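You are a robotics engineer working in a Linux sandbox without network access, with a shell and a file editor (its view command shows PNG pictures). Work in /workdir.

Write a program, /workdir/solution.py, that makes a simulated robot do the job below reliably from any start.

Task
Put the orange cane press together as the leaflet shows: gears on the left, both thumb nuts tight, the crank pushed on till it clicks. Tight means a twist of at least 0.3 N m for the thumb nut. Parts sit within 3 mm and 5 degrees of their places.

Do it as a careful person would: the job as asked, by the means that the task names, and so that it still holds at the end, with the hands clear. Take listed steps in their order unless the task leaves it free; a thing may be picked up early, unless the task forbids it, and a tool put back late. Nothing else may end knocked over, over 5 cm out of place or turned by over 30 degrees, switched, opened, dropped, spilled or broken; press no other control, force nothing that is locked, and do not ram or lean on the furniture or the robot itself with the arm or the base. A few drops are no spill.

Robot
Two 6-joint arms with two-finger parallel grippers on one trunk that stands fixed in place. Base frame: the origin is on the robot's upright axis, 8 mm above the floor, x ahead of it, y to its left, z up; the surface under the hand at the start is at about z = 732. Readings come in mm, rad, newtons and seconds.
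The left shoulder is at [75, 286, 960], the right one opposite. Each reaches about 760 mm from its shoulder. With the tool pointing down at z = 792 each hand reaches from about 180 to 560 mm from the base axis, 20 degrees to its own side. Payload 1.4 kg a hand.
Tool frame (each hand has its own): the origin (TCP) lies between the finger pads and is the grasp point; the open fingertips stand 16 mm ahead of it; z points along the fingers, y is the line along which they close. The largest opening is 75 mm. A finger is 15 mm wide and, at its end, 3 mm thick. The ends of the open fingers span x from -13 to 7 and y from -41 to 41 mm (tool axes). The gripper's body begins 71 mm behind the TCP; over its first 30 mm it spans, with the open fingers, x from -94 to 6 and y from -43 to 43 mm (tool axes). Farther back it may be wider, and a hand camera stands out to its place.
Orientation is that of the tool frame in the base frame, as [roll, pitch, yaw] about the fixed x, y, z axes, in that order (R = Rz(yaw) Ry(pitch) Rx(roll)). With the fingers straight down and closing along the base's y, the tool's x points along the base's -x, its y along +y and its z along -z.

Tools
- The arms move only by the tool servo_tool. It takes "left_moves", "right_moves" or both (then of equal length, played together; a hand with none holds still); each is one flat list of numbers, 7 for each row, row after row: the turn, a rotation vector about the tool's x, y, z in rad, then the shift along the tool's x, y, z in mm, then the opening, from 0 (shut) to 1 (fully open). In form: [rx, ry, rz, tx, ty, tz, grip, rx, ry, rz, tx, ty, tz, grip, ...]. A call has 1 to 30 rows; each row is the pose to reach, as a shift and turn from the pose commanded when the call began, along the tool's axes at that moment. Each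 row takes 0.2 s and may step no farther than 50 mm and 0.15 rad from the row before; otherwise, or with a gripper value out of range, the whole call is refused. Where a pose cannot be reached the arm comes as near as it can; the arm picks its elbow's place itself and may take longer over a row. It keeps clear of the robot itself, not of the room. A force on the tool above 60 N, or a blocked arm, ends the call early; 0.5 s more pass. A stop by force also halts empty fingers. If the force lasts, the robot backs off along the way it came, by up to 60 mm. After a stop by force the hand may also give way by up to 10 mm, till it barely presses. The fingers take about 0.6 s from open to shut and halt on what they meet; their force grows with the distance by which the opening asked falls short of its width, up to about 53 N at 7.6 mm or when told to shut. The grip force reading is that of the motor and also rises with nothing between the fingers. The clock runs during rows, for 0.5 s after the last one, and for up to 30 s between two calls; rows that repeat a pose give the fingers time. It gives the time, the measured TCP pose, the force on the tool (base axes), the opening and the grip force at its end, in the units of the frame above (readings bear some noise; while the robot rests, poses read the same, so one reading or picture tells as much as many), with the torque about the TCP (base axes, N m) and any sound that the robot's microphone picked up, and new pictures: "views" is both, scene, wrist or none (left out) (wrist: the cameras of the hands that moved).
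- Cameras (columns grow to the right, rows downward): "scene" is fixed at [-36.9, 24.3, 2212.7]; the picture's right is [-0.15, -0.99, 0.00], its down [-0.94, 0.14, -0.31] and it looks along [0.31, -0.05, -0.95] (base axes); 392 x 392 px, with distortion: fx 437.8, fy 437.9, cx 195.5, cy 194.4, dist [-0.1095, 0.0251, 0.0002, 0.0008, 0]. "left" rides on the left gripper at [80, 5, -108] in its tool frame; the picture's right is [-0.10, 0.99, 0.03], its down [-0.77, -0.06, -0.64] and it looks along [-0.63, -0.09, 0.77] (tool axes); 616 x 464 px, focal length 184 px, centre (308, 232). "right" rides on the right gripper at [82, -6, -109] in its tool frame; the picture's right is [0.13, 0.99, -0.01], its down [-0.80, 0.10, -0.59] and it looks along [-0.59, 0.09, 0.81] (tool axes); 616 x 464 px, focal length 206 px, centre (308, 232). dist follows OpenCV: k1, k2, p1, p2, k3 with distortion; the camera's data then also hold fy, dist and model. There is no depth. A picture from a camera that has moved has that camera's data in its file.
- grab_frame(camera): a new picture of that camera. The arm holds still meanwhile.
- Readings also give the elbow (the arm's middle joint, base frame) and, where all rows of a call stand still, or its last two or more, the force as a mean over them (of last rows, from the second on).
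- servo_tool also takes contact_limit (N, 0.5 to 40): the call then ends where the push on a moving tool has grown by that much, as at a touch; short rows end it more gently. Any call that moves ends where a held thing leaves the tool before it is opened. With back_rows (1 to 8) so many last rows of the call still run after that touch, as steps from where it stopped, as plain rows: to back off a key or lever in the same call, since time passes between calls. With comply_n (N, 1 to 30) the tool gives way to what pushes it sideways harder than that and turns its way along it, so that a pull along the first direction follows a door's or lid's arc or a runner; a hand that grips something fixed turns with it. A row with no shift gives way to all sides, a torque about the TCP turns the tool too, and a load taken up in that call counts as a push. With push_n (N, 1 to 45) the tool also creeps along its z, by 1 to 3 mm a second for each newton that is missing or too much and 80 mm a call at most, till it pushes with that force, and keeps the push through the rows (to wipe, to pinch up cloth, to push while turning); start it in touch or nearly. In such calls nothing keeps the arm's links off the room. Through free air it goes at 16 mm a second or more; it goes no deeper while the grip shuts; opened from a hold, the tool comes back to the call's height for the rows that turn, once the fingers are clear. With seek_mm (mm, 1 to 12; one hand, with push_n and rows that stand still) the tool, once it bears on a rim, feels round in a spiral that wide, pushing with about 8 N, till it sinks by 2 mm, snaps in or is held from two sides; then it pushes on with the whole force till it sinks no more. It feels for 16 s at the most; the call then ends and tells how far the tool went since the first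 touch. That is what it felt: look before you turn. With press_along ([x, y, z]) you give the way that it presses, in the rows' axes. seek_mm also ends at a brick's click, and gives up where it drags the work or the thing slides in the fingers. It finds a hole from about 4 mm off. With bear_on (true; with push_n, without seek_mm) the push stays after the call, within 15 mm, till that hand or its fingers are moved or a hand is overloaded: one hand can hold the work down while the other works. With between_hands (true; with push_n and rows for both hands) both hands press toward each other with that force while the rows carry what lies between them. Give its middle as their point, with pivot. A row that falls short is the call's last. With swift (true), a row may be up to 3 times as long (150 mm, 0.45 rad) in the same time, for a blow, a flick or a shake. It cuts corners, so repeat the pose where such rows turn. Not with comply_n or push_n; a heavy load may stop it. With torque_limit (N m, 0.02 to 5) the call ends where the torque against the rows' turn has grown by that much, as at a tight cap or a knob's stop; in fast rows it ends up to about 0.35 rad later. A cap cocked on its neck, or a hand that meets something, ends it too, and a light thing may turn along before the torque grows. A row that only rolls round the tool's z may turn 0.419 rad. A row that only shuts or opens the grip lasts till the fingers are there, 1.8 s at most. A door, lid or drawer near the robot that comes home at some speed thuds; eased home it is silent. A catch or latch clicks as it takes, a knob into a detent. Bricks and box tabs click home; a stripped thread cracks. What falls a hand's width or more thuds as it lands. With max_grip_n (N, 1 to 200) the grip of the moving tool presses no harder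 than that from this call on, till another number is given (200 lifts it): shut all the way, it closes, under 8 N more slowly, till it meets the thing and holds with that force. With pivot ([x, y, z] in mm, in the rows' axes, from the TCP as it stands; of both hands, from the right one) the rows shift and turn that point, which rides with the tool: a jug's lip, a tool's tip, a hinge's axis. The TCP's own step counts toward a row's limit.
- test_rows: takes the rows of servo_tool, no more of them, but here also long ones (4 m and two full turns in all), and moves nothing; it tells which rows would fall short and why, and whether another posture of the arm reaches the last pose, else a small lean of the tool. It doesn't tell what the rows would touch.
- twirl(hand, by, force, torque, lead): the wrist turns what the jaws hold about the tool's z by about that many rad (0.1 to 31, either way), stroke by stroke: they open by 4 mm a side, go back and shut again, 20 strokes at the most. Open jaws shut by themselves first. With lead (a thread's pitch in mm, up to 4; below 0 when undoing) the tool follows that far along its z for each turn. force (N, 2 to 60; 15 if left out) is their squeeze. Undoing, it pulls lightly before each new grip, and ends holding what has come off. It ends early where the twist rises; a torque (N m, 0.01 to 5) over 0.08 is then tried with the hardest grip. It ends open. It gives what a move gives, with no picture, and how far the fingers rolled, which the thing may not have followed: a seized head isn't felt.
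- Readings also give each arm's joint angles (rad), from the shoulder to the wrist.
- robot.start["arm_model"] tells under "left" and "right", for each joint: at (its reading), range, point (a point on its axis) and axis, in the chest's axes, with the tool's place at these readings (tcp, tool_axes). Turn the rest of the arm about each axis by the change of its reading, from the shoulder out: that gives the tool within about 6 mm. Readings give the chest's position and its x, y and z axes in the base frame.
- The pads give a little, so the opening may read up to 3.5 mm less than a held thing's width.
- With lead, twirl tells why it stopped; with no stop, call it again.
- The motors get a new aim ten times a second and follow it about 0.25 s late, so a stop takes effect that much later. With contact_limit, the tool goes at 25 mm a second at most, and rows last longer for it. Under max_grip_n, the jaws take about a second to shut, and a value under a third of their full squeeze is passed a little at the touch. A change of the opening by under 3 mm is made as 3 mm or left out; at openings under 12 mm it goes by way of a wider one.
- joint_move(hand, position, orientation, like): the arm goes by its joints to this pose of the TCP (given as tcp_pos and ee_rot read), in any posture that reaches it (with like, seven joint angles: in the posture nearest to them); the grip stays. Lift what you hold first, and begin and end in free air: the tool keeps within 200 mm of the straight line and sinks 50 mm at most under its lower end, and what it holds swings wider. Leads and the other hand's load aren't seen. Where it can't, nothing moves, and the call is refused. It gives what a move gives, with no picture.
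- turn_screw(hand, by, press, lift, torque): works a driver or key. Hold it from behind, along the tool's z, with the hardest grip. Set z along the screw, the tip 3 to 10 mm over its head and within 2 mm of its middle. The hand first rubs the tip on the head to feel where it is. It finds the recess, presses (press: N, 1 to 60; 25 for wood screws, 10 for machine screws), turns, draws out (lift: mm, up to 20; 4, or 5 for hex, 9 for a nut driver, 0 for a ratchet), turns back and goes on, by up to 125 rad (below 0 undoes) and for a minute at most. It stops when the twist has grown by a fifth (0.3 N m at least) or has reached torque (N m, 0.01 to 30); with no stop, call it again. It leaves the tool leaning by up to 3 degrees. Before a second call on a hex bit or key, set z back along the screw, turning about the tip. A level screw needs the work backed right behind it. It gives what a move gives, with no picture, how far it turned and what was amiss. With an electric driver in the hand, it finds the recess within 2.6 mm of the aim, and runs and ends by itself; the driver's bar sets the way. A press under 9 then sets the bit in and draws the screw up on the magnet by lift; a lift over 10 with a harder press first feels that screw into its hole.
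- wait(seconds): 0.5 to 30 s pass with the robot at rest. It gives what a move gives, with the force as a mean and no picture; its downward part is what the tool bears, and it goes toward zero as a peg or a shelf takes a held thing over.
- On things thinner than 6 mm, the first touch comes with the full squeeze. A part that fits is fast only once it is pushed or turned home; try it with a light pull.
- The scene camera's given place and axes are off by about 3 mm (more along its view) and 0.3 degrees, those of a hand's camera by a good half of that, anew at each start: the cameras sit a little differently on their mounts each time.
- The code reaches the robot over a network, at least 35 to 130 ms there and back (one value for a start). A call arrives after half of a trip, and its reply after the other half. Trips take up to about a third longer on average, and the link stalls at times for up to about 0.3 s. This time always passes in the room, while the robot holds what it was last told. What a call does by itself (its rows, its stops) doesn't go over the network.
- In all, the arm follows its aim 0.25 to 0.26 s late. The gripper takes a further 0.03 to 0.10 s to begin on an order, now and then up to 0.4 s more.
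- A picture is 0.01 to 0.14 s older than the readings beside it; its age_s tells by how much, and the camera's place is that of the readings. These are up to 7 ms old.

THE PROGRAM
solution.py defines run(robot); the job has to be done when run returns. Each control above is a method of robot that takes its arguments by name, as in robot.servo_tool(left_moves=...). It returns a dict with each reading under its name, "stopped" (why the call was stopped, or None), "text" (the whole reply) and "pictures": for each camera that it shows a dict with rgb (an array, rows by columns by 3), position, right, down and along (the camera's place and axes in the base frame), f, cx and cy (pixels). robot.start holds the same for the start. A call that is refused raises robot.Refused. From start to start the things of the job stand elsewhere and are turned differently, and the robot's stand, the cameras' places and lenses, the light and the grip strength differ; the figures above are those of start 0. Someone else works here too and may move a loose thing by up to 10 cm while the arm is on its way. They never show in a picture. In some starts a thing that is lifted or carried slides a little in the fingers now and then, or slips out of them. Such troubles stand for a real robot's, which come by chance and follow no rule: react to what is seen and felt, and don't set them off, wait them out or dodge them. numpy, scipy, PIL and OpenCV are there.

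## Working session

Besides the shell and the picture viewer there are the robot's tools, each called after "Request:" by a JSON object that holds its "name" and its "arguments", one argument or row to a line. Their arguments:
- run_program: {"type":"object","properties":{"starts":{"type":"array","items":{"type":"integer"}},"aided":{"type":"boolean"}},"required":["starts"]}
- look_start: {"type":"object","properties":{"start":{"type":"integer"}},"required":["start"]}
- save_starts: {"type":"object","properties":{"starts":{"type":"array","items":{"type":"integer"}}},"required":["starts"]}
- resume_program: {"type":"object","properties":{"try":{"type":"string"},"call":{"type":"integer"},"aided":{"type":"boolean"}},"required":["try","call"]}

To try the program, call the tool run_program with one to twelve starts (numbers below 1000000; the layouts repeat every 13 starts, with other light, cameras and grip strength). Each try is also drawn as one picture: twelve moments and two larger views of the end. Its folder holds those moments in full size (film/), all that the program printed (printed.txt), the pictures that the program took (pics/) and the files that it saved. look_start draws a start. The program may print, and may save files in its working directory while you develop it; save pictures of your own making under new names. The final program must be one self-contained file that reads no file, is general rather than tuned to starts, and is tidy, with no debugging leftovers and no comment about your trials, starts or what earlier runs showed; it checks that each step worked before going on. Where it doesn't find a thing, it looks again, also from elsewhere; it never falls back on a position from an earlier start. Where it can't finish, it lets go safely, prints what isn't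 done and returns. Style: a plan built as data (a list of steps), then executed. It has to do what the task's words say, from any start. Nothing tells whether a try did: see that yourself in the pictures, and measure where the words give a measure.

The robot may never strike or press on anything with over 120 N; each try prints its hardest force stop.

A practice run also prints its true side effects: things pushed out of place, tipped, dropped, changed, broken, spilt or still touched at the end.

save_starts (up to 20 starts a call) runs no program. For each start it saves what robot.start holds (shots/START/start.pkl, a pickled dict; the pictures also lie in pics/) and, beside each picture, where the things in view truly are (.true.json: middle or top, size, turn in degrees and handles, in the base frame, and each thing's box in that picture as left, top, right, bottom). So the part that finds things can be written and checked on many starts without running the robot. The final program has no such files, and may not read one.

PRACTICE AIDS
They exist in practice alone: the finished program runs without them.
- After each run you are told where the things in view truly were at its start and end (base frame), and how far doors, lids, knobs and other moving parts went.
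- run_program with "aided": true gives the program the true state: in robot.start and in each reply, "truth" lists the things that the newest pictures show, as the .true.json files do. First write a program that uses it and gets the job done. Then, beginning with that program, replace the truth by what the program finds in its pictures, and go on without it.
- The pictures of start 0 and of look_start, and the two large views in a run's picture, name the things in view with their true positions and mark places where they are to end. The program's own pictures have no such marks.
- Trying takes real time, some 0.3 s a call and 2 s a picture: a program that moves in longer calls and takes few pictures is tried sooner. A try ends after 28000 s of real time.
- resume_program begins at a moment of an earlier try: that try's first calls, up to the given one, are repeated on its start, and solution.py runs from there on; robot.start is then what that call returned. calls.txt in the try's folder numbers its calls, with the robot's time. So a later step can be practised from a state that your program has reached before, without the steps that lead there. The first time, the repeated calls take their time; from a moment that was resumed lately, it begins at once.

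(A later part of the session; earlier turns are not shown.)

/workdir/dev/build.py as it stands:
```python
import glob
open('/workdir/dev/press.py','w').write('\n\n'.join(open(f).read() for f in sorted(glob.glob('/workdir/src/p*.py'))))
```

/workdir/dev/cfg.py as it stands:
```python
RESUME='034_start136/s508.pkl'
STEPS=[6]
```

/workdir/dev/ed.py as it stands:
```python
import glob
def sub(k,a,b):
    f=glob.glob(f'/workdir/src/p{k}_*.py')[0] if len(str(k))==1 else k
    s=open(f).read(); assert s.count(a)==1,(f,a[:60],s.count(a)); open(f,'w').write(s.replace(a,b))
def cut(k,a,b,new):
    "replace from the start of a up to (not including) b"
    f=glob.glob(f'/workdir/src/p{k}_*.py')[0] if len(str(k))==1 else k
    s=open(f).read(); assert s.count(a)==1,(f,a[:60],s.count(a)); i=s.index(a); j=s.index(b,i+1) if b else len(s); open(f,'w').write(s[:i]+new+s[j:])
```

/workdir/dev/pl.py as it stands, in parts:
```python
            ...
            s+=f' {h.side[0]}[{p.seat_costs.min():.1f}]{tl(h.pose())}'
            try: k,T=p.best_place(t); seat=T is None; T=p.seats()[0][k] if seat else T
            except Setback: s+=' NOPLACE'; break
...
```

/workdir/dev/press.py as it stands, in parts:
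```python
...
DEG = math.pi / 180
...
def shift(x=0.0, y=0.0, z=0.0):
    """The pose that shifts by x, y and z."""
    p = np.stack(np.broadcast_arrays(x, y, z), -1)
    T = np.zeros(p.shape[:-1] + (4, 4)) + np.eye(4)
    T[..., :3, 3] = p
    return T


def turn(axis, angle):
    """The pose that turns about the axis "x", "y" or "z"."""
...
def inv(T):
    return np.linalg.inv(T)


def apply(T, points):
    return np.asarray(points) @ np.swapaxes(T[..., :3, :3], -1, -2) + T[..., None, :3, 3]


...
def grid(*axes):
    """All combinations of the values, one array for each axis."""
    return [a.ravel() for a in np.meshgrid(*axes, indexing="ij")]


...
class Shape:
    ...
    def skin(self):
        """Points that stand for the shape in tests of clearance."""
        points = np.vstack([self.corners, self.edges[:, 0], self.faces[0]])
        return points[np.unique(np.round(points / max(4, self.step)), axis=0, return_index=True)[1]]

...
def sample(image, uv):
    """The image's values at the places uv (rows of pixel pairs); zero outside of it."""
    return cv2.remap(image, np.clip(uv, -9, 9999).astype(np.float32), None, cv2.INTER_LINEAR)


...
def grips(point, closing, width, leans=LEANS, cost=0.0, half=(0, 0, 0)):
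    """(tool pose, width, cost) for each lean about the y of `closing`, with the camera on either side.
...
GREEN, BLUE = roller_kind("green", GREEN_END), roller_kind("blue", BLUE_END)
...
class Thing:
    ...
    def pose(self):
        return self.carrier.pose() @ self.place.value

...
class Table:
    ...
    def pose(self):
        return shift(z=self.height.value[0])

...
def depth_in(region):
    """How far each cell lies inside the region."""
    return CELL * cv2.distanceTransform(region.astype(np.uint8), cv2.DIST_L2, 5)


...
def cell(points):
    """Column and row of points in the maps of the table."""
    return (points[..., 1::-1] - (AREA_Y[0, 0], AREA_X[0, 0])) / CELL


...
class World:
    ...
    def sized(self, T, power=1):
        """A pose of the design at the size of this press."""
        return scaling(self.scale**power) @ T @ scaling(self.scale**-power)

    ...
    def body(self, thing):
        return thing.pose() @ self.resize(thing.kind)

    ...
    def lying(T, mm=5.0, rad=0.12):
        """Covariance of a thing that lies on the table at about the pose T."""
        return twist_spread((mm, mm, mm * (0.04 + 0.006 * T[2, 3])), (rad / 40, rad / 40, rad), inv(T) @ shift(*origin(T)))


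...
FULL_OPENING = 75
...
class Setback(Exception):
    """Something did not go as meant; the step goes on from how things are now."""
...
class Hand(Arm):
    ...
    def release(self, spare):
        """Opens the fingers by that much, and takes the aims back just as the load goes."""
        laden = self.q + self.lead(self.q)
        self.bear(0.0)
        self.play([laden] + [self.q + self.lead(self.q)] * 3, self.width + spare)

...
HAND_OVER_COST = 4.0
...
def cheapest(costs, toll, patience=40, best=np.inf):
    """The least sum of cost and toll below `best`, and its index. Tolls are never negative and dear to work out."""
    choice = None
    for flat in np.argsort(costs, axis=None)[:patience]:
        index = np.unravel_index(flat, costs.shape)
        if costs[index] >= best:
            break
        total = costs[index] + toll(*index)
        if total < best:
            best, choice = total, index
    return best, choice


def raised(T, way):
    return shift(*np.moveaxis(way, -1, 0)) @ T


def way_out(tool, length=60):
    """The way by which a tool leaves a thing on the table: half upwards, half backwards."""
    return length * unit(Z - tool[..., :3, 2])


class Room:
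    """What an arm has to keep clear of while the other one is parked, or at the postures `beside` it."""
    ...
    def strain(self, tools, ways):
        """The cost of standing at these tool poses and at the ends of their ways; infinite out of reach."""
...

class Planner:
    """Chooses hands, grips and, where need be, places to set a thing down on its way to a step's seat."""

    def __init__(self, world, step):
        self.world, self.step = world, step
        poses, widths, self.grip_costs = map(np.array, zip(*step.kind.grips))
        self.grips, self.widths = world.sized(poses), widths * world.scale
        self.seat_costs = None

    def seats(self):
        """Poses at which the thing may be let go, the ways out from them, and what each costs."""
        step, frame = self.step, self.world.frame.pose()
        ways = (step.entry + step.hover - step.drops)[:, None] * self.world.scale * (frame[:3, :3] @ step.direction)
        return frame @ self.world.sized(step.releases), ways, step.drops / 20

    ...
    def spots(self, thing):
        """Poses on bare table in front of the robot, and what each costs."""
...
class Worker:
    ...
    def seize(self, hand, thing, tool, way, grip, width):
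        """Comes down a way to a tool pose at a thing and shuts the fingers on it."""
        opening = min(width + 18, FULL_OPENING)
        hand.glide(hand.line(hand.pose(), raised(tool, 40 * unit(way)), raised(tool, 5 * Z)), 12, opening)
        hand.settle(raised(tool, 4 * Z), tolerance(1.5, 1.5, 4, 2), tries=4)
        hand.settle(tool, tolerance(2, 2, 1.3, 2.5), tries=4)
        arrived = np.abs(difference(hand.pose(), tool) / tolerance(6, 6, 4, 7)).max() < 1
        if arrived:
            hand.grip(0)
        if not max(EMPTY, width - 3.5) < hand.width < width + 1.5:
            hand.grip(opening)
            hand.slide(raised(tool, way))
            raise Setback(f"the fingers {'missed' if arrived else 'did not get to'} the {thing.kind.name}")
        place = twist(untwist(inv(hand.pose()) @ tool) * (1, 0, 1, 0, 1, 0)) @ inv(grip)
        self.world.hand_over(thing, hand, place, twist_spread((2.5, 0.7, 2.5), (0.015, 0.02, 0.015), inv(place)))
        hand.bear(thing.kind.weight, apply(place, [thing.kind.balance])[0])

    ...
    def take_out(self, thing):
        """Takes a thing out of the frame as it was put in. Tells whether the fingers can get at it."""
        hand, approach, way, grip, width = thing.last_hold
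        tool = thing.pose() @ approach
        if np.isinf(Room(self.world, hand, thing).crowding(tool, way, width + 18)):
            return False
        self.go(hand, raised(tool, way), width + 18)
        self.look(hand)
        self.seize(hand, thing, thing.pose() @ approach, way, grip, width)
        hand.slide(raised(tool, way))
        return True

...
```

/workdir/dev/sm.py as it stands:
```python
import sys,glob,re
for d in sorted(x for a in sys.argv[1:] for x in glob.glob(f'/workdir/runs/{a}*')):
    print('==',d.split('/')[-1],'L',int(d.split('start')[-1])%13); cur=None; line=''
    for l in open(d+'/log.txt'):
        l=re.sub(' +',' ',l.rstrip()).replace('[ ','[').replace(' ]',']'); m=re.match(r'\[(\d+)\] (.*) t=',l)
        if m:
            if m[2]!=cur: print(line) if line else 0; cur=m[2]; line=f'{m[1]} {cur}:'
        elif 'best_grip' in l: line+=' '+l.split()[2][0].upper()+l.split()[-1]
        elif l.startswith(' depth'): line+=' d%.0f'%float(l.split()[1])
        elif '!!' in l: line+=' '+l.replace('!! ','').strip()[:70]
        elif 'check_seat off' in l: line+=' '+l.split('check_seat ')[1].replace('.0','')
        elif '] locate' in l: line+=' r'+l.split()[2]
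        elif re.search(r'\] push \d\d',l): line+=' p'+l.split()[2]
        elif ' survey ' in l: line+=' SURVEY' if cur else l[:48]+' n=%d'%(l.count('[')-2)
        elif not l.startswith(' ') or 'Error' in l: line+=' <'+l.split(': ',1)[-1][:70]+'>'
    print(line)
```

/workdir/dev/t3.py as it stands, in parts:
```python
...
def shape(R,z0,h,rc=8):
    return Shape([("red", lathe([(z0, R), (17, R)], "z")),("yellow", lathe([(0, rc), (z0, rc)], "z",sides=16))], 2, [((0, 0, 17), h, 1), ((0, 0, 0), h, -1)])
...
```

View /workdir/pics/m.png

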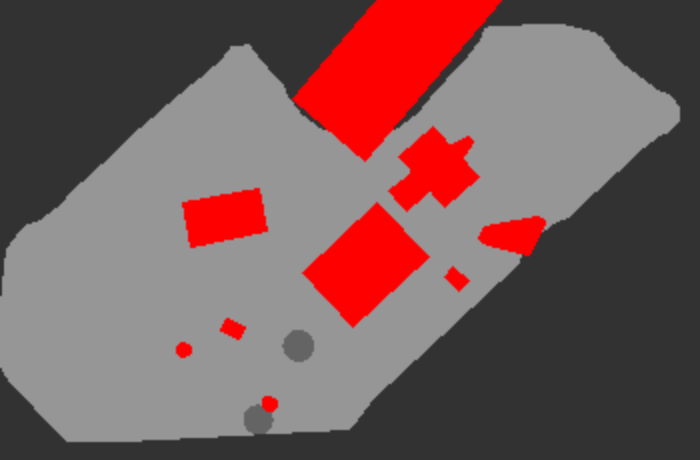

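```bash
cd /workdir/dev && python3 - <<'E'
from ed import *
cut(8,'class Planner:',None,'''def free_spots(world, thing):
    """Poses for a thing on bare table in front of the robot, and what each costs."""
    kind, bare = thing.kind, world.table_top & (world.trust == 1)
    for other in world.things:
        if other is not thing:
            plan = cell(apply(world.body(other), other.kind.bulk.corners))
            cv2.fillConvexPoly(bare, cv2.convexHull(plan.round().astype(np.int32)), 0)
    x, y, yaw = grid(np.arange(280, 620, 20), np.arange(-440, 450, 20), np.arange(0, 360, 30) * DEG)
    poses, prices = [], []
    for rest in map(world.sized, kind.falls if kind in (GREEN, BLUE) else kind.rests):
        places = shift(x, y) @ turn("z", yaw) @ shift(*-apply(rest, [kind.shape.centre])[0, :2]) @ rest
        spare = sample(depth_in(bare), cell(apply(places, kind.bulk.skin[::4]))).min(1)
        costs = np.where(spare > 15, 35 / np.clip(spare, 1, 70), np.inf) + np.hypot(x - 380, y) / 300
        for _ in range(100):
            i = costs.argmin()
            poses.append(world.table.pose() @ places[i])
            prices.append(costs[i])
            costs[(np.hypot(x - x[i], y - y[i]) < 85) & (yaw == yaw[i])] = np.inf
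    return np.array(poses), np.array(prices)


def opening_for(width):
    return min(width + 18, FULL_OPENING)


class Planner:
    """Chooses hands, grips and, where need be, spots to set a thing down on its way to a step's seat.

    `lying` is what it should cost to finish by each hand, from each spot, with each grip.
    """

    def __init__(self, world, step):
        self.world, self.step = world, step
        poses, widths, self.grip_costs = map(np.array, zip(*step.kind.grips))
        self.grips, self.widths = world.sized(poses), widths * world.scale
        self.rooms = self.seat_costs = self.spots = self.lying = None

    def best_seat(self, room, grip, width):
        """The cost and the number of the easiest release."""
        step, frame = self.step, self.world.frame.pose()
        ways = (step.entry + step.hover - step.drops)[:, None] * self.world.scale * (frame[:3, :3] @ step.direction)
        tools = frame @ self.world.sized(step.releases) @ grip
        return cheapest(step.drops / 20 + room.strain(tools, ways), lambda i: room.crowding(tools[i], ways[i], width + 6))

    def prospects(self, thing):
        """What it should cost to finish once either hand holds the thing by each grip."""
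        self.rooms = [Room(self.world, hand, thing) for hand in self.world.arms]
        if self.seat_costs is None or np.isinf(self.seat_costs).all():
            self.seat_costs = np.array([[self.best_seat(room, *grip)[0] for grip in zip(self.grips, self.widths)] for room in self.rooms])
        if np.isinf(self.seat_costs).all():
            raise Setback("the seat is out of reach")
        self.spots, prices = free_spots(self.world, thing)
        strains = np.array([room.strain(self.spots[:, None] @ self.grips, 45 * Z) for room in self.rooms])
        held = self.seat_costs
        for _ in range(3):
            self.lying = (prices + HAND_OVER_COST)[:, None] + strains + (self.grip_costs + held)[:, None]
            held = np.minimum(self.seat_costs, (strains + self.lying.min((0, 2))[:, None]).min(1))
        return held

    def pick_toll(self, rooms, pose, h, g):
        tool = pose @ self.grips[g]
        return rooms[h].crowding(tool, way_out(tool), opening_for(self.widths[g]))

    def best_spot(self, room, grip, width, limit, patience):
        """The cost to finish by way of the best spot, if it is below the limit, and that spot's number."""
        tools, hoped = self.spots @ grip, self.lying.min((0, 2))

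        def toll(i):
            crowding = room.crowding(tools[i], way_out(tools[i]), opening_for(width))
            if np.isinf(crowding):
                return crowding
            return crowding + cheapest(self.lying[:, i], functools.partial(self.pick_toll, self.rooms, self.spots[i]), 20)[0] - hoped[i]

        return cheapest(hoped + room.strain(tools, 45 * Z), toll, patience, limit)

    def best_grip(self, thing, favourites=()):
        """The hand, the grip and its width by which to pick the thing up, or None."""
        held, tools = self.prospects(thing), thing.pose() @ self.grips
        rooms = [Room(self.world, hand) for hand in self.world.arms]
        strains = [room.strain(tools, way_out(tools)) + (room.hand not in favourites) / 2 for room in rooms]

        def toll(h, g):
            crowding = self.pick_toll(rooms, thing.pose(), h, g)
            if np.isinf(crowding):
                return crowding
            return crowding + self.best_spot(self.rooms[h], self.grips[g], self.widths[g], self.seat_costs[h, g], 8)[0] - held[h, g]

        _, choice = cheapest(held + self.grip_costs + strains, toll, 300)
        return choice and (self.world.arms[choice[0]], self.grips[choice[1]], self.widths[choice[1]])

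    def best_place(self, thing):
        """Where the hand that holds the thing should put it: the number of a release, or else a pose on the table."""
        self.prospects(thing)
        hand, grip = thing.carrier, inv(thing.place.value)
        room = self.rooms[self.world.arms.index(hand)]
        seat_cost, seat = self.best_seat(room, grip, hand.width)
        _, spot = self.best_spot(room, grip, hand.width, seat_cost - 2, 100)
        if spot:
            return None, self.spots[spot]
        if not seat:
            raise Setback(f"there is no place to put the {thing.kind.name}")
        self.seat_costs = None
        return seat[0], None
''')
sub(8,'        if costs[index] >= best:','        if costs[index] >= best - 0.3:')
sub(8,'"""The least sum of cost and toll below `best`,','"""About the least sum of cost and toll below `best`,')
sub(9,'opening = min(width + 18, FULL_OPENING)','opening = opening_for(width)')
sub(9,'crowding(tool, way, width + 18)','crowding(tool, way, opening_for(width))')
sub(9,'raised(tool, way), width + 18)','raised(tool, way), opening_for(width))')
sub('/workdir/dev/pl.py','T=p.seats()[0][k] if','T=w.frame.pose()@w.sized(st.releases[k]) if')
E
python3 build.py; (python3 pl.py 0 1 2 3 4 5 > a.txt 2>&1 & python3 pl.py 6 7 8 9 10 12 > b.txt 2>&1; wait; cat a.txt b.txt | sed -E 's/\[[0-9.]+\]//g; s/ \| /|/g')
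```

```text
0 juice p: r0>35d0|L brass: r20>20d48|R brass: r50>50d40|green g: r31>31d5|L white: r25>25d16|R white: l5>5 r15>15d8|blue ge: r21>21d1|L black: l35>35d14|R black: l15>15 r0>0d14|top pla: r40>40d0|L thumb: r0>0d8|R thumb: r0>0d8|crank: r15>15d0 22
1 juice p: r45>52d0|L brass: r15>15d40|R brass: r35>35d40|green g: r30>52d5|L white: r10>10d16|R white: r15>15d8|blue ge: r13>13d1|L black: l40>40d14|R black: l15>15 r15>15d14|top pla: r5>5d0|L thumb: l30>30d8|R thumb: r30>30d8|crank: r23>23d0 22
2 juice p: r0>35d0|L brass: l10>10 r15>15d40|R brass: r20>20d48|green g: r20>20d1|L white: l45>45d24|R white: l20>20 r25>25d8|blue ge: r13>25d5|L black: r15>15d14|R black: l15>15 r10>10d14|top pla: NOGRIP(670,-71)|L thumb: r30>30d8|R thumb: r30>30d8|crank: l8>8 r22>22d0 21
3 juice p: r0>35d0|L brass: l0>0 r15>15d40|R brass: l45>45 r25>25d40|green g: r13>68d1|L white: l30>30d24|R white: r55>55d8|blue ge: r13>13d1|L black: l30>30d14|R black: l55>55d14|top pla: l50>50d0|L thumb: r10>10d8|R thumb: r40>40d8|crank: l7>8 r23>22d0 22
4 juice p: l30>38d0|L brass: l0>0d32|R brass: l15>15 l20>20d40|green g: l21>30d5|L white: l15>15 l10>10d8|R white: l15>15d8|blue ge: r21>21d1|L black: l0>0d14|R black: l15>15d14|top pla: l20>20d0|L thumb: l10>10d8|R thumb: l30>30d8|crank: l15>15 l15>15d0 25
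5 juice p: l0>35d0|L brass: l35>35 l20>20d48|R brass: r25>25d40|green g: r13>68d1|L white: l40>40d24|R white: l45>45d8|blue ge: r21>21 l20>25d1|L black: l20>20d14|R black: r30>30d14|top pla: l35>35d0|L thumb: l20>20d8|R thumb: r20>20d8|crank: r15>15d0 21
6 juice p: r0>35d0|L brass: r20>20d48|R brass: r50>50d48|green g: r21>21 r21>30d5|L white: l10>10 r25>25d24|R white: l15>15 r30>30d8|blue ge: r40>40 r20>25d1|L black: r35>35d14|R black: r30>30d14|top pla: l40>40d0|L thumb: l20>20d8|R thumb: r30>30d8|crank: r22>22d0 21
7 juice p: l30>38d0|L brass: r10>10d24|R brass: r35>35d40|green g: r20>20 l21>29d5|L white: r10>10 r15>15d8|R white: l5>5 r15>15d8|blue ge: r13>12d5|L black: l30>30d14|R black: r45>45d14|top pla: r5>5d0|L thumb: r0>0d8|R thumb: r0>0d8|crank: r15>15d0 24
8 juice p: l0>35d0|L brass: l10>10d32|R brass: l20>20d48|green g: r21>21d1|L white: l15>15 l15>15d8|R white: l25>25d8|blue ge: r10>18d1|L black: l5>5d14|R black: l30>30d14|top pla: l30>30d0|L thumb: l0>0d8|R thumb: r10>10d8|crank: r0>15d0 22
9 juice p: l5>35d0|L brass: l50>50d48|R brass: r25>25d40|green g: r20>25d1|L white: l35>35d24|R white: l10>10 r20>20d8|blue ge: r21>22d1|L black: l10>10 r25>25d14|R black: r50>50d14|top pla: NOGRIP(668,41)|L thumb: r10>10d8|R thumb: l50>50d8|crank: r23>23d0 20
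10 juice p: r0>35d0|L brass: r15>15d40|R brass: r20>20d40|green g: r21>30d5|L white: r20>20d16|R white: l15>15 r15>15d8|blue ge: r18>18d1|L black: l5>5 r15>15d14|R black: l5>5 r20>20d14|top pla: r25>25d0|L thumb: r30>30d8|R thumb: r30>30d8|crank: l30>30 r23>22d0 21
12 juice p: r0>35d0|L brass: r15>15d40|R brass: r15>15d48|green g: r20>20d1|L white: r15>15d16|R white: r25>25d8|blue ge: r21>21d1|L black: l25>25d14|R black: r45>45d14|top pla: NOGRIP(705,-16)|L thumb: r10>10d8|R thumb: l50>50d8|crank: r22>22d0 21
```

```bash
cd /workdir/dev && : > cfg.py
```

```text
(no output)
```

Request:
{"name": "run_program", "arguments": {
  "starts": [133,134,135,141],
  "aided": true
}}

```text
start 133: the program ran to its end; ended at 2069 s after 1121 calls; force stops 0; side effects: none; picture: runs/036_start133/film.png
truly, at the start (base frame, mm): juice pan middle [394.0, -353.0, 749.0], turned -89.0 degrees; brass bearing middle [683.0, 176.0, 748.0], turned 147.0 degrees; brass bearing middle [315.0, 195.0, 748.0], turned -114.0 degrees; white bearing middle [499.0, 360.0, 760.0], turned 79.0 degrees; white bearing middle [393.0, 287.0, 760.0], turned -175.0 degrees; black bearing middle [621.0, 315.0, 754.0], turned -108.0 degrees; black bearing middle [400.0, 215.0, 754.0], turned -39.0 degrees; green gear roller middle [542.0, -333.0, 770.0], turned -68.0 degrees; blue gear roller middle [596.0, -289.0, 770.0], turned -52.0 degrees; top plate middle [524.0, 78.0, 752.0], turned -25.0 degrees; thumb nut middle [342.0, -91.0, 745.0], turned 83.0 degrees; thumb nut middle [384.0, -185.0, 745.0], turned 97.0 degrees; press crank middle [331.0, 56.0, 749.0], turned 37.0 degrees; roller rest middle [569.0, -311.0, 745.0], turned -39.0 degrees; press leaflet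 middle [840.0, -264.0, 870.0], turned -89.0 degrees
truly, at the end (base frame, mm): juice pan middle [468.0, -93.0, 763.0], turned -88.0 degrees; brass bearing middle [470.0, -151.0, 793.0], turned 93.0 degrees; brass bearing middle [464.0, -36.0, 793.0], turned -87.0 degrees; white bearing middle [470.0, -151.0, 826.0], turned 93.0 degrees; white bearing middle [464.0, -37.0, 826.0], turned 93.0 degrees; black bearing middle [463.0, -37.0, 866.0], turned -87.0 degrees; green gear roller middle [467.0, -88.0, 803.0], turned -177.0 degrees; blue gear roller middle [467.0, -103.0, 849.0], turned 3.0 degrees; top plate middle [466.0, -94.0, 898.0], turned -86.0 degrees; thumb nut middle [498.0, -149.0, 900.0], turned 92.0 degrees; thumb nut middle [435.0, -38.0, 900.0], turned 141.0 degrees; press crank middle [472.0, -220.0, 812.0], turned -177.0 degrees

start 134: the program ran to its end; ended at 490 s after 215 calls; force stops 0; side effects: none; picture: runs/036_start134/film.png
truly, at the start (base frame, mm): juice pan middle [250.0, 247.0, 751.0], turned -103.0 degrees; brass bearing middle [562.0, 362.0, 750.0], turned -164.0 degrees; brass bearing middle [245.0, -30.0, 750.0], turned 150.0 degrees; white bearing middle [459.0, 44.0, 762.0], turned -64.0 degrees; white bearing middle [475.0, 311.0, 762.0], turned 11.0 degrees; black bearing middle [370.0, 389.0, 756.0], turned -112.0 degrees; black bearing middle [437.0, 242.0, 756.0], turned -43.0 degrees; green gear roller middle [361.0, -184.0, 771.0], turned -90.0 degrees; blue gear roller middle [432.0, -172.0, 771.0], turned -104.0 degrees; top plate middle [588.0, 159.0, 754.0], turned -86.0 degrees; thumb nut middle [233.0, 161.0, 748.0], turned -133.0 degrees; thumb nut middle [215.0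, 37.0, 748.0], turned -88.0 degrees; press crank middle [226.0, -142.0, 751.0], turned -178.0 degrees; roller rest middle [396.0, -178.0, 749.0], turned -70.0 degrees; press leaflet middle [684.0, -200.0, 873.0], turned -85.0 degrees
truly, at the end (base frame, mm): juice pan middle [355.0, 59.0, 765.0], turned -88.0 degrees; brass bearing middle [355.0, 114.0, 793.0], turned 89.0 degrees; brass bearing middle [322.0, 294.0, 752.0], turned -162.0 degrees; white bearing middle [459.0, 44.0, 762.0], turned -64.0 degrees; white bearing middle [475.0, 311.0, 762.0], turned 11.0 degrees; black bearing middle [370.0, 389.0, 756.0], turned -112.0 degrees; black bearing middle [437.0, 242.0, 756.0], turned -43.0 degrees; green gear roller middle [361.0, -184.0, 771.0], turned -90.0 degrees; blue gear roller middle [432.0, -172.0, 771.0], turned -104.0 degrees; top plate middle [588.0, 159.0, 754.0], turned -86.0 degrees; thumb nut middle [233.0, 161.0, 748.0], turned -133.0 degrees; thumb nut middle [215.0, 37.0, 748.0], turned -88.0 degrees; press crank middle [226.0, -142.0, 751.0], turned -178.0 degrees

start 135: the program ran to its end; ended at 2493 s after 1461 calls; force stops 0; side effects: none; picture: runs/036_start135/film.png
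truly, at the start (base frame, mm): juice pan middle [380.0, 173.0, 756.0], turned 179.0 degrees; brass bearing middle [378.0, 307.0, 755.0], turned -67.0 degrees; brass bearing middle [283.0, 176.0, 755.0], turned 161.0 degrees; white bearing middle [367.0, 365.0, 768.0], turned 174.0 degrees; white bearing middle [711.0, 255.0, 768.0], turned -74.0 degrees; black bearing middle [478.0, 282.0, 761.0], turned 88.0 degrees; black bearing middle [297.0, 262.0, 761.0], turned 5.0 degrees; green gear roller middle [558.0, -261.0, 779.0], turned -43.0 degrees; blue gear roller middle [619.0, -219.0, 779.0], turned -48.0 degrees; top plate middle [636.0, 133.0, 759.0], turned 65.0 degrees; thumb nut middle [353.0, 18.0, 753.0], turned 94.0 degrees; thumb nut middle [315.0, -142.0, 753.0], turned -105.0 degrees; press crank middle [370.0, -266.0, 756.0], turned 170.0 degrees; roller rest middle [588.0, -240.0, 753.0], turned -44.0 degrees; press leaflet middle [831.0, -233.0, 876.0], turned -79.0 degrees
truly, at the end (base frame, mm): juice pan middle [483.0, -40.0, 772.0], turned 91.0 degrees; brass bearing middle [481.0, -99.0, 803.0], turned -89.0 degrees; brass bearing middle [479.0, 22.0, 803.0], turned -89.0 degrees; white bearing middle [482.0, -100.0, 839.0], turned 91.0 degrees; white bearing middle [480.0, 21.0, 839.0], turned -89.0 degrees; black bearing middle [479.0, 21.0, 880.0], turned 91.0 degrees; green gear roller middle [481.0, -31.0, 814.0], turned -179.0 degrees; blue gear roller middle [481.0, -48.0, 862.0], turned 1.0 degrees; top plate middle [480.0, -39.0, 914.0], turned 92.0 degrees; thumb nut middle [512.0, -99.0, 921.0], turned 113.0 degrees; thumb nut middle [449.0, 21.0, 916.0], turned 45.0 degrees; press crank middle [483.0, -172.0, 823.0],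 turned 10.0 degrees

start 141: the program ran to its end; ended at 1927 s after 1091 calls; force stops 0; side effects: none; picture: runs/036_start141/film.png
truly, at the start (base frame, mm): juice pan middle [393.0, 209.0, 756.0], turned 131.0 degrees; brass bearing middle [387.0, -149.0, 755.0], turned 133.0 degrees; brass bearing middle [341.0, -75.0, 755.0], turned -46.0 degrees; white bearing middle [311.0, 384.0, 768.0], turned -151.0 degrees; white bearing middle [496.0, 243.0, 768.0], turned -91.0 degrees; black bearing middle [324.0, 108.0, 761.0], turned 124.0 degrees; black bearing middle [327.0, 320.0, 761.0], turned -104.0 degrees; green gear roller middle [525.0, -228.0, 777.0], turned -89.0 degrees; blue gear roller middle [601.0, -201.0, 777.0], turned -142.0 degrees; top plate middle [648.0, 114.0, 759.0], turned -113.0 degrees; thumb nut middle [605.0, 341.0, 753.0], turned 28.0 degrees; thumb nut middle [316.0, -24.0, 753.0], turned -99.0 degrees; press crank middle [376.0, -234.0, 756.0], turned 173.0 degrees; roller rest middle [561.0, -211.0, 753.0], turned -55.0 degrees; press leaflet middle [843.0, -285.0, 877.0], turned -81.0 degrees
truly, at the end (base frame, mm): juice pan middle [472.0, -21.0, 769.0], turned 96.0 degrees; brass bearing middle [480.0, -80.0, 802.0], turned 97.0 degrees; white bearing middle [480.0, -80.0, 837.0], turned -83.0 degrees; black bearing middle [480.0, -80.0, 878.0], turned 97.0 degrees; green gear roller middle [472.0, -15.0, 813.0], turned -173.0 degrees; blue gear roller middle [473.0, -27.0, 861.0], turned 7.0 degrees; top plate middle [473.0, -20.0, 912.0], turned -83.0 degrees; thumb nut middle [509.0, -76.0, 914.0], turned -47.0 degrees; thumb nut middle [436.0, 35.0, 914.0], turned 106.0 degrees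; press crank middle [488.0, -148.0, 822.0], turned 7.0 degrees
```

```bash
cd /workdir; python3 dev/sm.py 036 | cut -c1-420; ls -l --time-style=full-iso runs/036*/raw/[0-9].png runs/036*/L.pkl | cut -c30-
```

```text
== 036_start133 L 3
 [7-28] survey scale 0.972 [473. -106. 739.] thu n=13
28 juice pan: R0 d6 r0.53 r0.50 off [0.1 -0.2 2.9 0.3 -1.9 -0.2] truth [468, -93, 763] -88 3
69 left brass bearing: L0 R15 d9 [104] stopped in row 19 (right hand): the force on the tool changed by <the brass bearing did not go in> d9 [131] stopped in row 18 (right hand): the force on the tool changed by [137] stopped in row 5 (right hand): the force on the tool changed by  <the brass bearing did not go in> d3 d9 [163] stopped in row 18 (right hand): the force on the tool changed by <the brass bearing did not
223 right brass bearing: L45 <the fingers did not get to the brass bearing> L45 <the fingers did not get to the brass bearing> L45 R25 d8 r0.57 off [0.1 -0.1 0.1 -0.2 -1. -0.5] truth [469, -151, 793] 93 0
285 green gear roller: R13 d9 r0.69 off [1. -0.7 0. -0.3 -1.6 0.] truth [467, -88, 803] 3 90
318 left white bearing: L30 R15 d13 r0.44 off [-0.2 0.1 1.5 0.3 0.4 0.4] truth [464, -36, 826] 93 0
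358 right white bearing: L15 R15 d3 d3 d4 d12 r0.69 off [-0.1 -0.2 1.2 -0.5 -0.1 -0.6] truth [469, -151, 826] 93 0
423 blue gear roller: R13 d9 r0.57 off [-1.7 -0.6 -0.1 3.1 -1.2 1.8] truth [468, -99, 849] -177 90
452 left black bearing: R30 d7 r0.58 off [0.4 0.1 0.9 0.4 -0.3 0.3] truth [464, -37, 866] -87 0
481 right black bearing: L25 R20 d8 r0.80 off [0.8 -0.2 -1.2 -0.1 0.8 0.1] truth [470, -150, 866] 93 0
524 top plate: L45 d-5 d-4 d-5 d-4 d-6 d-4 d-5 d-4 d-4 d-4 d-5 d-5 d-5 d-5 d-4 d-5 <the top plate did not find its way in> d-1 d0 d10 r0.53 off [-1.7 0.3 0.4 -0.8 -1. 0.] truth [466, -92, 898] -87 0
652 left thumb nut: R30 d6
774 right thumb nut: R20 d-1 d-0 d-1 d-0 d-0 d-0 d0 d1 d-0 d0 d-0 d0 d-0 d1 d-1 d-0 <the thumb nut did not find its way in> d-1 d-0 d7
990 crank: R7 R15 d4 d5 d4 d5 d4 d5 d4 d5 d4 d5 d16 p12 p15 p18 p21 p24 [1109] heard: snap p27 p10 <END 1121 2068.8 180.313191566>
== 036_start134 L 4
 [6-27] survey scale 0.933 [351. 59. 740.] thumb n=13
27 juice pan: L30 d7 [63] stopped in row 4 (left hand): the force on the tool changed by as r0.69 off [1.3 -0.5 2.3 0.7 -1.8 2.4] truth [355, 59, 765] -88 3
78 left brass bearing: L15 [90] heard: thud [90] stopped in row 21 (left hand): the held thing left the tool; the  <the left arm stopped short: stopped in row 21 (left hand): the held th> L0 d10 r0.70 off [1.1 -0.3 -0.2 -1.5 -1.3 -0.1] truth [355, 114, 793] 89 0 SURVEY
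142 right brass bearing: <the brass bearing is not where it was> <the brass bearing is not where it was> <the brass bearing is out of reach> <the brass bearing is out of reach> <the brass bearing is out of reach> <Traceback (most recent call last):> <raise RuntimeError('stuck')> <stuck>
== 036_start135 L 5
 [6-27] survey scale 1.034 [479. -37. 740.] thum n=13
27 juice pan: L0 d9 r0.74 r0.66 r0.63 r0.63 off [2.5 -1.3 2.6 -0.2 -1.7 -0.8] truth [483, -40, 772] 91 3
80 left brass bearing: L20 d7 <the brass bearing did not go in> d9 <the brass bearing did not go in> d6 d10 <the brass bearing did not go in> d4 d14 <the brass bearing did not go in> d4 d12 <the brass bearing did not go in> d8 <the brass bearing did not go in> R50 d5 d12 r0.63 off [0.1 0.7 -0.5 -0.4 -0.2 -0.3] truth [479, 22, 803] -89 0
289 right brass bearing: L40 d8 r0.74 off [0. 0.5 0.7 -0.3 -0.4 -0.4] truth [481, -99, 803] -89 0
330 green gear roller: R13 R20 d6 r0.62 off [0. -0.5 1.6 -1. -0.6 -0.3] truth [480, -32, 814] 1 90
377 left white bearing: L40 d3 d12 r0.68 off [0.1 0.6 1.6 -0.1 0.1 -0.2] truth [480, 22, 839] -89 0
410 right white bearing: L45 d3 d9 r0.69 off [-0.2 -0.2 1.7 -0.8 0. -0.2] truth [481, -99, 839] 91 0
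444 blue gear roller: R13 R20 d4 d18 r0.58 off [0. 1. 4.8 0.8 2.7 0.1] truth [481, -44, 864] 7 91
494 left black bearing: L20 d4 d14 r0.75 off [-0.4 -0.2 1.4 -0.9 -0.2 0.1] truth [479, 22, 880] 91 0
527 right black bearing: R35 d8 r0.70 off [0.5 -0.2 0.7 -0. -0.2 0.9] truth [482, -99, 880] -88 0
555 top plate: L35 d9 r0.62 off [-1.4 1. -0.2 -0. -0.3 -0.1] truth [479, -38, 914] 91 0
602 left thumb nut: L20 [614] heard: thud [614] stopped in row 7 (left hand): the held thing left the tool; the  <the left arm stopped short: stopped in row 7 (left hand): the held thi> L20 d8 [649] stopped in row 3 (left hand): the held thing left the tool; the  <the left arm stopped short: stopped in row 3 (left hand): the held thi> SURVEY
838 right thumb nut: R20 d8 <the nut did not go down tight>
1150 crank: R15 d3 d4 d3 d4 d5 d6 d4 d4 d4 d5 d4 d5 d3 d4 d5 d6 d4 d5 d4 d4 d5 d6 d4 d4 d4 d4 d3 d4 d4 d4 d6 d7 d4 d4 d4 d4 d5 d5 d4 d4 d5 d6 d4 d4 d4 d5 d12 p12 p15 [1450] heard: snap p18 p10 <END 1461 2493.2 202.17112119700002>
== 036_start141 L 11
 [6-27] survey scale 1.006 [471. -19. 751.] thum n=13
27 juice pan: L0 d1 d8 r0.54 r0.56 r0.53 r0.51 <the juice pan did not sit right> d9 r0.55 off [-1.5 -0.3 -0.4 0.4 1.3 -0.3] truth [472, -21, 769] 96 0
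126 left brass bearing: L15 d7 [143] stopped in row 20 (left hand): the force on the tool changed by  [148] stopped in row 4 (left hand): the force on the tool changed by a <the brass bearing did not go in> d9 [172] stopped in row 19 (left hand): the force on the tool changed by  [180] stopped in row 4 (left hand): the force on the tool changed by a [186] stopped in row 4 (left hand): the force on the tool changed by
222 right brass bearing: R25 d8 r0.68 off [0.5 0.4 0.1 0.7 0.1 -0.3] truth [480, -80, 802] 96 0
253 green gear roller: R13 d11 r0.68 off [-0.2 -2.8 1.3 1.2 -0.6 1.1] truth [473, -15, 813] -173 90
283 left white bearing: L20 d4 d14 r0.64 off [-0.6 0.9 1.8 -0.6 0.5 -0.5] truth [465, 39, 837] -83 0
309 right white bearing: L45 d4 d5 d4 d4 d4 d5 d3 d4 d4 d4 d3 d3 d4 d13 [376] stopped in row 14 (left hand): the force on the tool changed by  [386] stopped in row 8 (left hand): the force on the tool changed by a [396] stopped in row 9 (left hand): the force on the tool changed by a <the white bearing did not go in> d13 r0.59 off [0.8 -0.2 1.5 -0.5 0.5 -0.9] truth [480, -80, 837] -84 0
427 blue gear roller: R8 d3 d8 r0.62 off [1.3 -2.1 0.7 -0.5 0. -0.3] truth [475, -30, 861] 7 90
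462 left black bearing: L20 d7 r0.64 off [0.6 -0.1 1. 0.3 0.1 0.] truth [466, 38, 878] 97 0
498 right black bearing: L10 R20 d2 d14 r0.76 off [0.6 -0.5 0.4 -0.2 -0.1 0.] truth [480, -80, 878] 97 0
539 top plate: L35 d1 d14 r0.61 off [1. 0.8 -0.3 -0.3 -0.2 0.3] truth [473, -20, 912] -83 0
565 left thumb nut: L20 d-1 d0 d-0 d-0 d10
728 right thumb nut: L40 d-1 d11 <the nut did not go down tight>
918 crank: R22 d-0 d4 d4 d5 d5 d5 d3 d4 d4 d4 d4 d5 d3 d4 d4 d5 d3 d4 d4 d4 d5 d6 d3 d4 d4 d5 d4 d4 d4 d4 d14 [1079] heard: snap p12 p10 <END 1091 1927.3 180.51338450400002>
729 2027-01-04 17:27:22.726448080 +0000 runs/036_start133/L.pkl
814 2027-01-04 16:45:36.094269952 +0000 runs/036_start133/raw/8.png
867 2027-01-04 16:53:39.136069630 +0000 runs/036_start134/L.pkl
260 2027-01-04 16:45:51.103113797 +0000 runs/036_start134/raw/7.png
332 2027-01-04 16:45:53.742270696 +0000 runs/036_start134/raw/9.png
531 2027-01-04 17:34:53.258467083 +0000 runs/036_start135/L.pkl
866 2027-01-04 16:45:34.854269900 +0000 runs/036_start135/raw/7.png
040 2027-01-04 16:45:37.538270013 +0000 runs/036_start135/raw/9.png
627 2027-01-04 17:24:10.402439969 +0000 runs/036_start141/L.pkl
662 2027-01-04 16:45:50.904140604 +0000 runs/036_start141/raw/7.png
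932 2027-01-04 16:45:53.474270685 +0000 runs/036_start141/raw/9.png
```

```bash
cd /workdir && dev/lg 036_start133 'weigh' | sed -n '/^\[28\]/,/^\[69/p' | cut -c1-120 | tail -22; dev/lg 036_start133 'weigh' | sed -n '/^\[69\]/,/\[135/p' | cut -c1-130 | tail -42
```

```text
 depth 5.8 [-1.3 -0.7 0]
 [45-46] feel True off [-1 0.6 -1.3 0 0.1 0.2] F[0 0 1]
 left 61.0
 [48] track 52 70 55 61 fr 57 66 moved [0.5 -0.3 -0.6 1.2 0.2 0.8] true [466.1 -94.4 738.1] tilt 34.5/35
 [48-50] settle 0.9 [-0.3 0.4 -0.3 0.4 -0.2 0.9] F[0 0 -1]
 [50-51] feel True off [-3.8 -0.9 -3.3 0 0.7 0.4] F[-1 0 0]
 left 12.8
 [53] track 42 71 46 48 fr 58 69 moved [0.4 0.3 -0.6 0.3 0.2 0.2] true [465.1 -94 737.6] tilt 33.7/35
 [53-54] settle 0.8 [0.2 -0.6 1.4 0 -0.3 0.3] F[0 0 0]
 [54-55] feel True off [1.8 1.5 1.5 0.2 -0.5 0.2] F[-2 -2 0]
 left 6.9
 [57] track 53 69 54 65 fr 61 66 moved [0.1 0.1 -0.1 0.2 0.1 0.2] true [465.7 -94 737.6] tilt 35.2/36
 [57-61] settle 0.4 [0.3 0.3 0.5 0.3 0.3 0.2] F[0 0 -2]
 [61-62] feel True off [-2.5 0.6 -1.4 0.2 0.4 0.4] F[1 0 0]
 left 0.7
[64] juice pan t=130 cpu=25
 [67] tried 0.53 frame 0.69 moved [1.1 0.3 3.9 0.4 -3.1 -0.2] true [467.5 -93.2 735.8]
 [67-67] locate 0.53
 [69] tried 0.50 frame 0.69 moved [0.1 -0.2 2.9 0.3 -1.9 -0.2] true [468.2 -92.8 736.7]
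 [69-69] locate 0.50
 [64-69] check_seat off [0.1 -0.2 2.9 0.3 -1.9 -0.2] truth [468.0, -93.0, 763.0] -88.0 3
[69] left brass bearing t=148 cpu=29
[76] left brass bearing t=164 cpu=30
 [77] track 60 59 fr 52 moved [-0.7 -0.1 2.3 -0.7 -0.7 0.4] true [457 -95.1 733.7] tilt 0.8/0
 [79] track 58 58 fr 57 moved [-0.2 0 0.6 0.4 -0.6 -0.1] true [457.9 -95.4 732.2] tilt 2.7/2
 [79-80] feel True off [0.1 0.5 -0.1 0 -0.1 0.3] F[-2 0 0]
 [80-80] settle 0.7 [0.1 0.5 2.9 0 -0.1 0.3] F[-2 0 0]
 [80-81] feel True off [-4.1 1 4.5 0.1 0.3 0] F[0 0 7]
[83] left brass bearing t=176 cpu=31
 [83-83] best_grip right at [316 161 736] tilt 15
 [87] confirm 0.67 frame -1.00 moved [1.8 2.7 0 0 0 -1.2] true [457.1 -97.5 736.2]
 [88-89] settle 0.5 [-0.7 0.1 1.4 0.2 0.6 0.1] F[0 1 1]
 [89-90] settle 0.4 [-0.9 0.1 0.3 0 0.4 0.1] F[1 1 4]
 [90-91] grip 0 -> 24.5
[92] left brass bearing t=198 cpu=32
 [93] track 74 74 fr -100 moved [-0.7 -0.7 0.7 -0.5 0.6 -0.2] true [458.6 -98.8 734.7] tilt 0.9/1
 [97] track 48 68 46 68 fr 56 73 moved [-1 -0.1 0.6 0.1 0.3 -0.2] true [463.8 -93.3 736.9] tilt 1.4/1
 [100] track 40 72 38 67 fr 58 73 moved [0 0 0 -0.1 -0.2 0] true [464.1 -93.7 735.8] tilt 0.3/0
 [100-102] settle 0.8 [0.7 -0.2 -2.3 0.3 -0.1 -0.2] F[1 0 -1]
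 depth 8.6 [-1.9 -0.2 -1.4]
 [104] !! stopped in row 19 (right hand): the force on the tool changed by as much as was asked; the commanded pose now lies on th
 [103-106] feel False off [-0.1 0.1 10.3 0.4 0.3 0] F[0 0 1]
 left 50.3
 [108] track 42 51 42 55 46 46 fr 60 67 moved [0.5 0.1 -0.2 0 0 0] true [464.8 -93.3 737] tilt 0.5/1
 [108-109] settle 0.8 [0.1 0.5 -0.6 0.5 -0.1 0.1] F[1 0 0]
 [109-110] feel True off [-0.4 1.5 10.2 0.4 0 0.1] F[3 1 8]
 left 50.3
 [112] track 45 52 45 52 43 50 fr 59 66 moved [0.3 0 0.1 0.1 -0.3 0] true [464.8 -93.6 737.4] tilt 0.5/1
 [112-113] settle 0.5 [0 0.2 0.3 0.5 -0.4 0.2] F[3 2 0]
 [113-114] feel True off [-0.2 0 10.8 0.4 -0.3 0.1] F[2 0 6]
 left 50.9
 [116] track 48 56 48 56 47 54 fr 59 65 moved [0.2 0 0.2 0 -0.2 0] true [464.8 -93.9 736.9] tilt 0.5/1
 [116-116] settle 0.7 [0 0.4 -1.7 0.4 -0.5 0.1] F[2 0 6]
left brass bearing: the brass bearing did not go in
[117] left brass bearing t=237 cpu=37
 [119] track 44 73 46 73 fr 57 75 moved [-0.6 -0.1 0.8 -0.1 0.2 -0.2] true [464.1 -93.7 735.8] tilt 0.5/0
 [124] track 46 68 46 68 fr 61 72 moved [-0.1 -0.1 0.1 0 0 0] true [464.1 -93.8 735.7] tilt 1.2/1
 [127] track 38 71 39 71 38 62 fr 61 70 moved [0 0 -0.1 0 0.1 0] true [464.8 -92.9 736.3] tilt 0.3/1
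 [127-129] settle 0.8 [0.5 0.3 1.1 0.5 -0.4 0] F[1 1 -1]
 depth 9.0 [-2.6 -1.9 -1.4]
 [131] !! stopped in row 18 (right hand): the force on the tool changed by as much as was asked; the commanded pose now lies on th
 [130-133] feel False off [-0.7 0.6 10.7 0.2 0.3 0] F[1 0 1]
 left 50.8
 [135] track 41 56 40 56 41 57 fr 61 65 moved [0.3 0 0 0 0 0] true [464.9 -93.3 736.5] tilt 0.4/1
```

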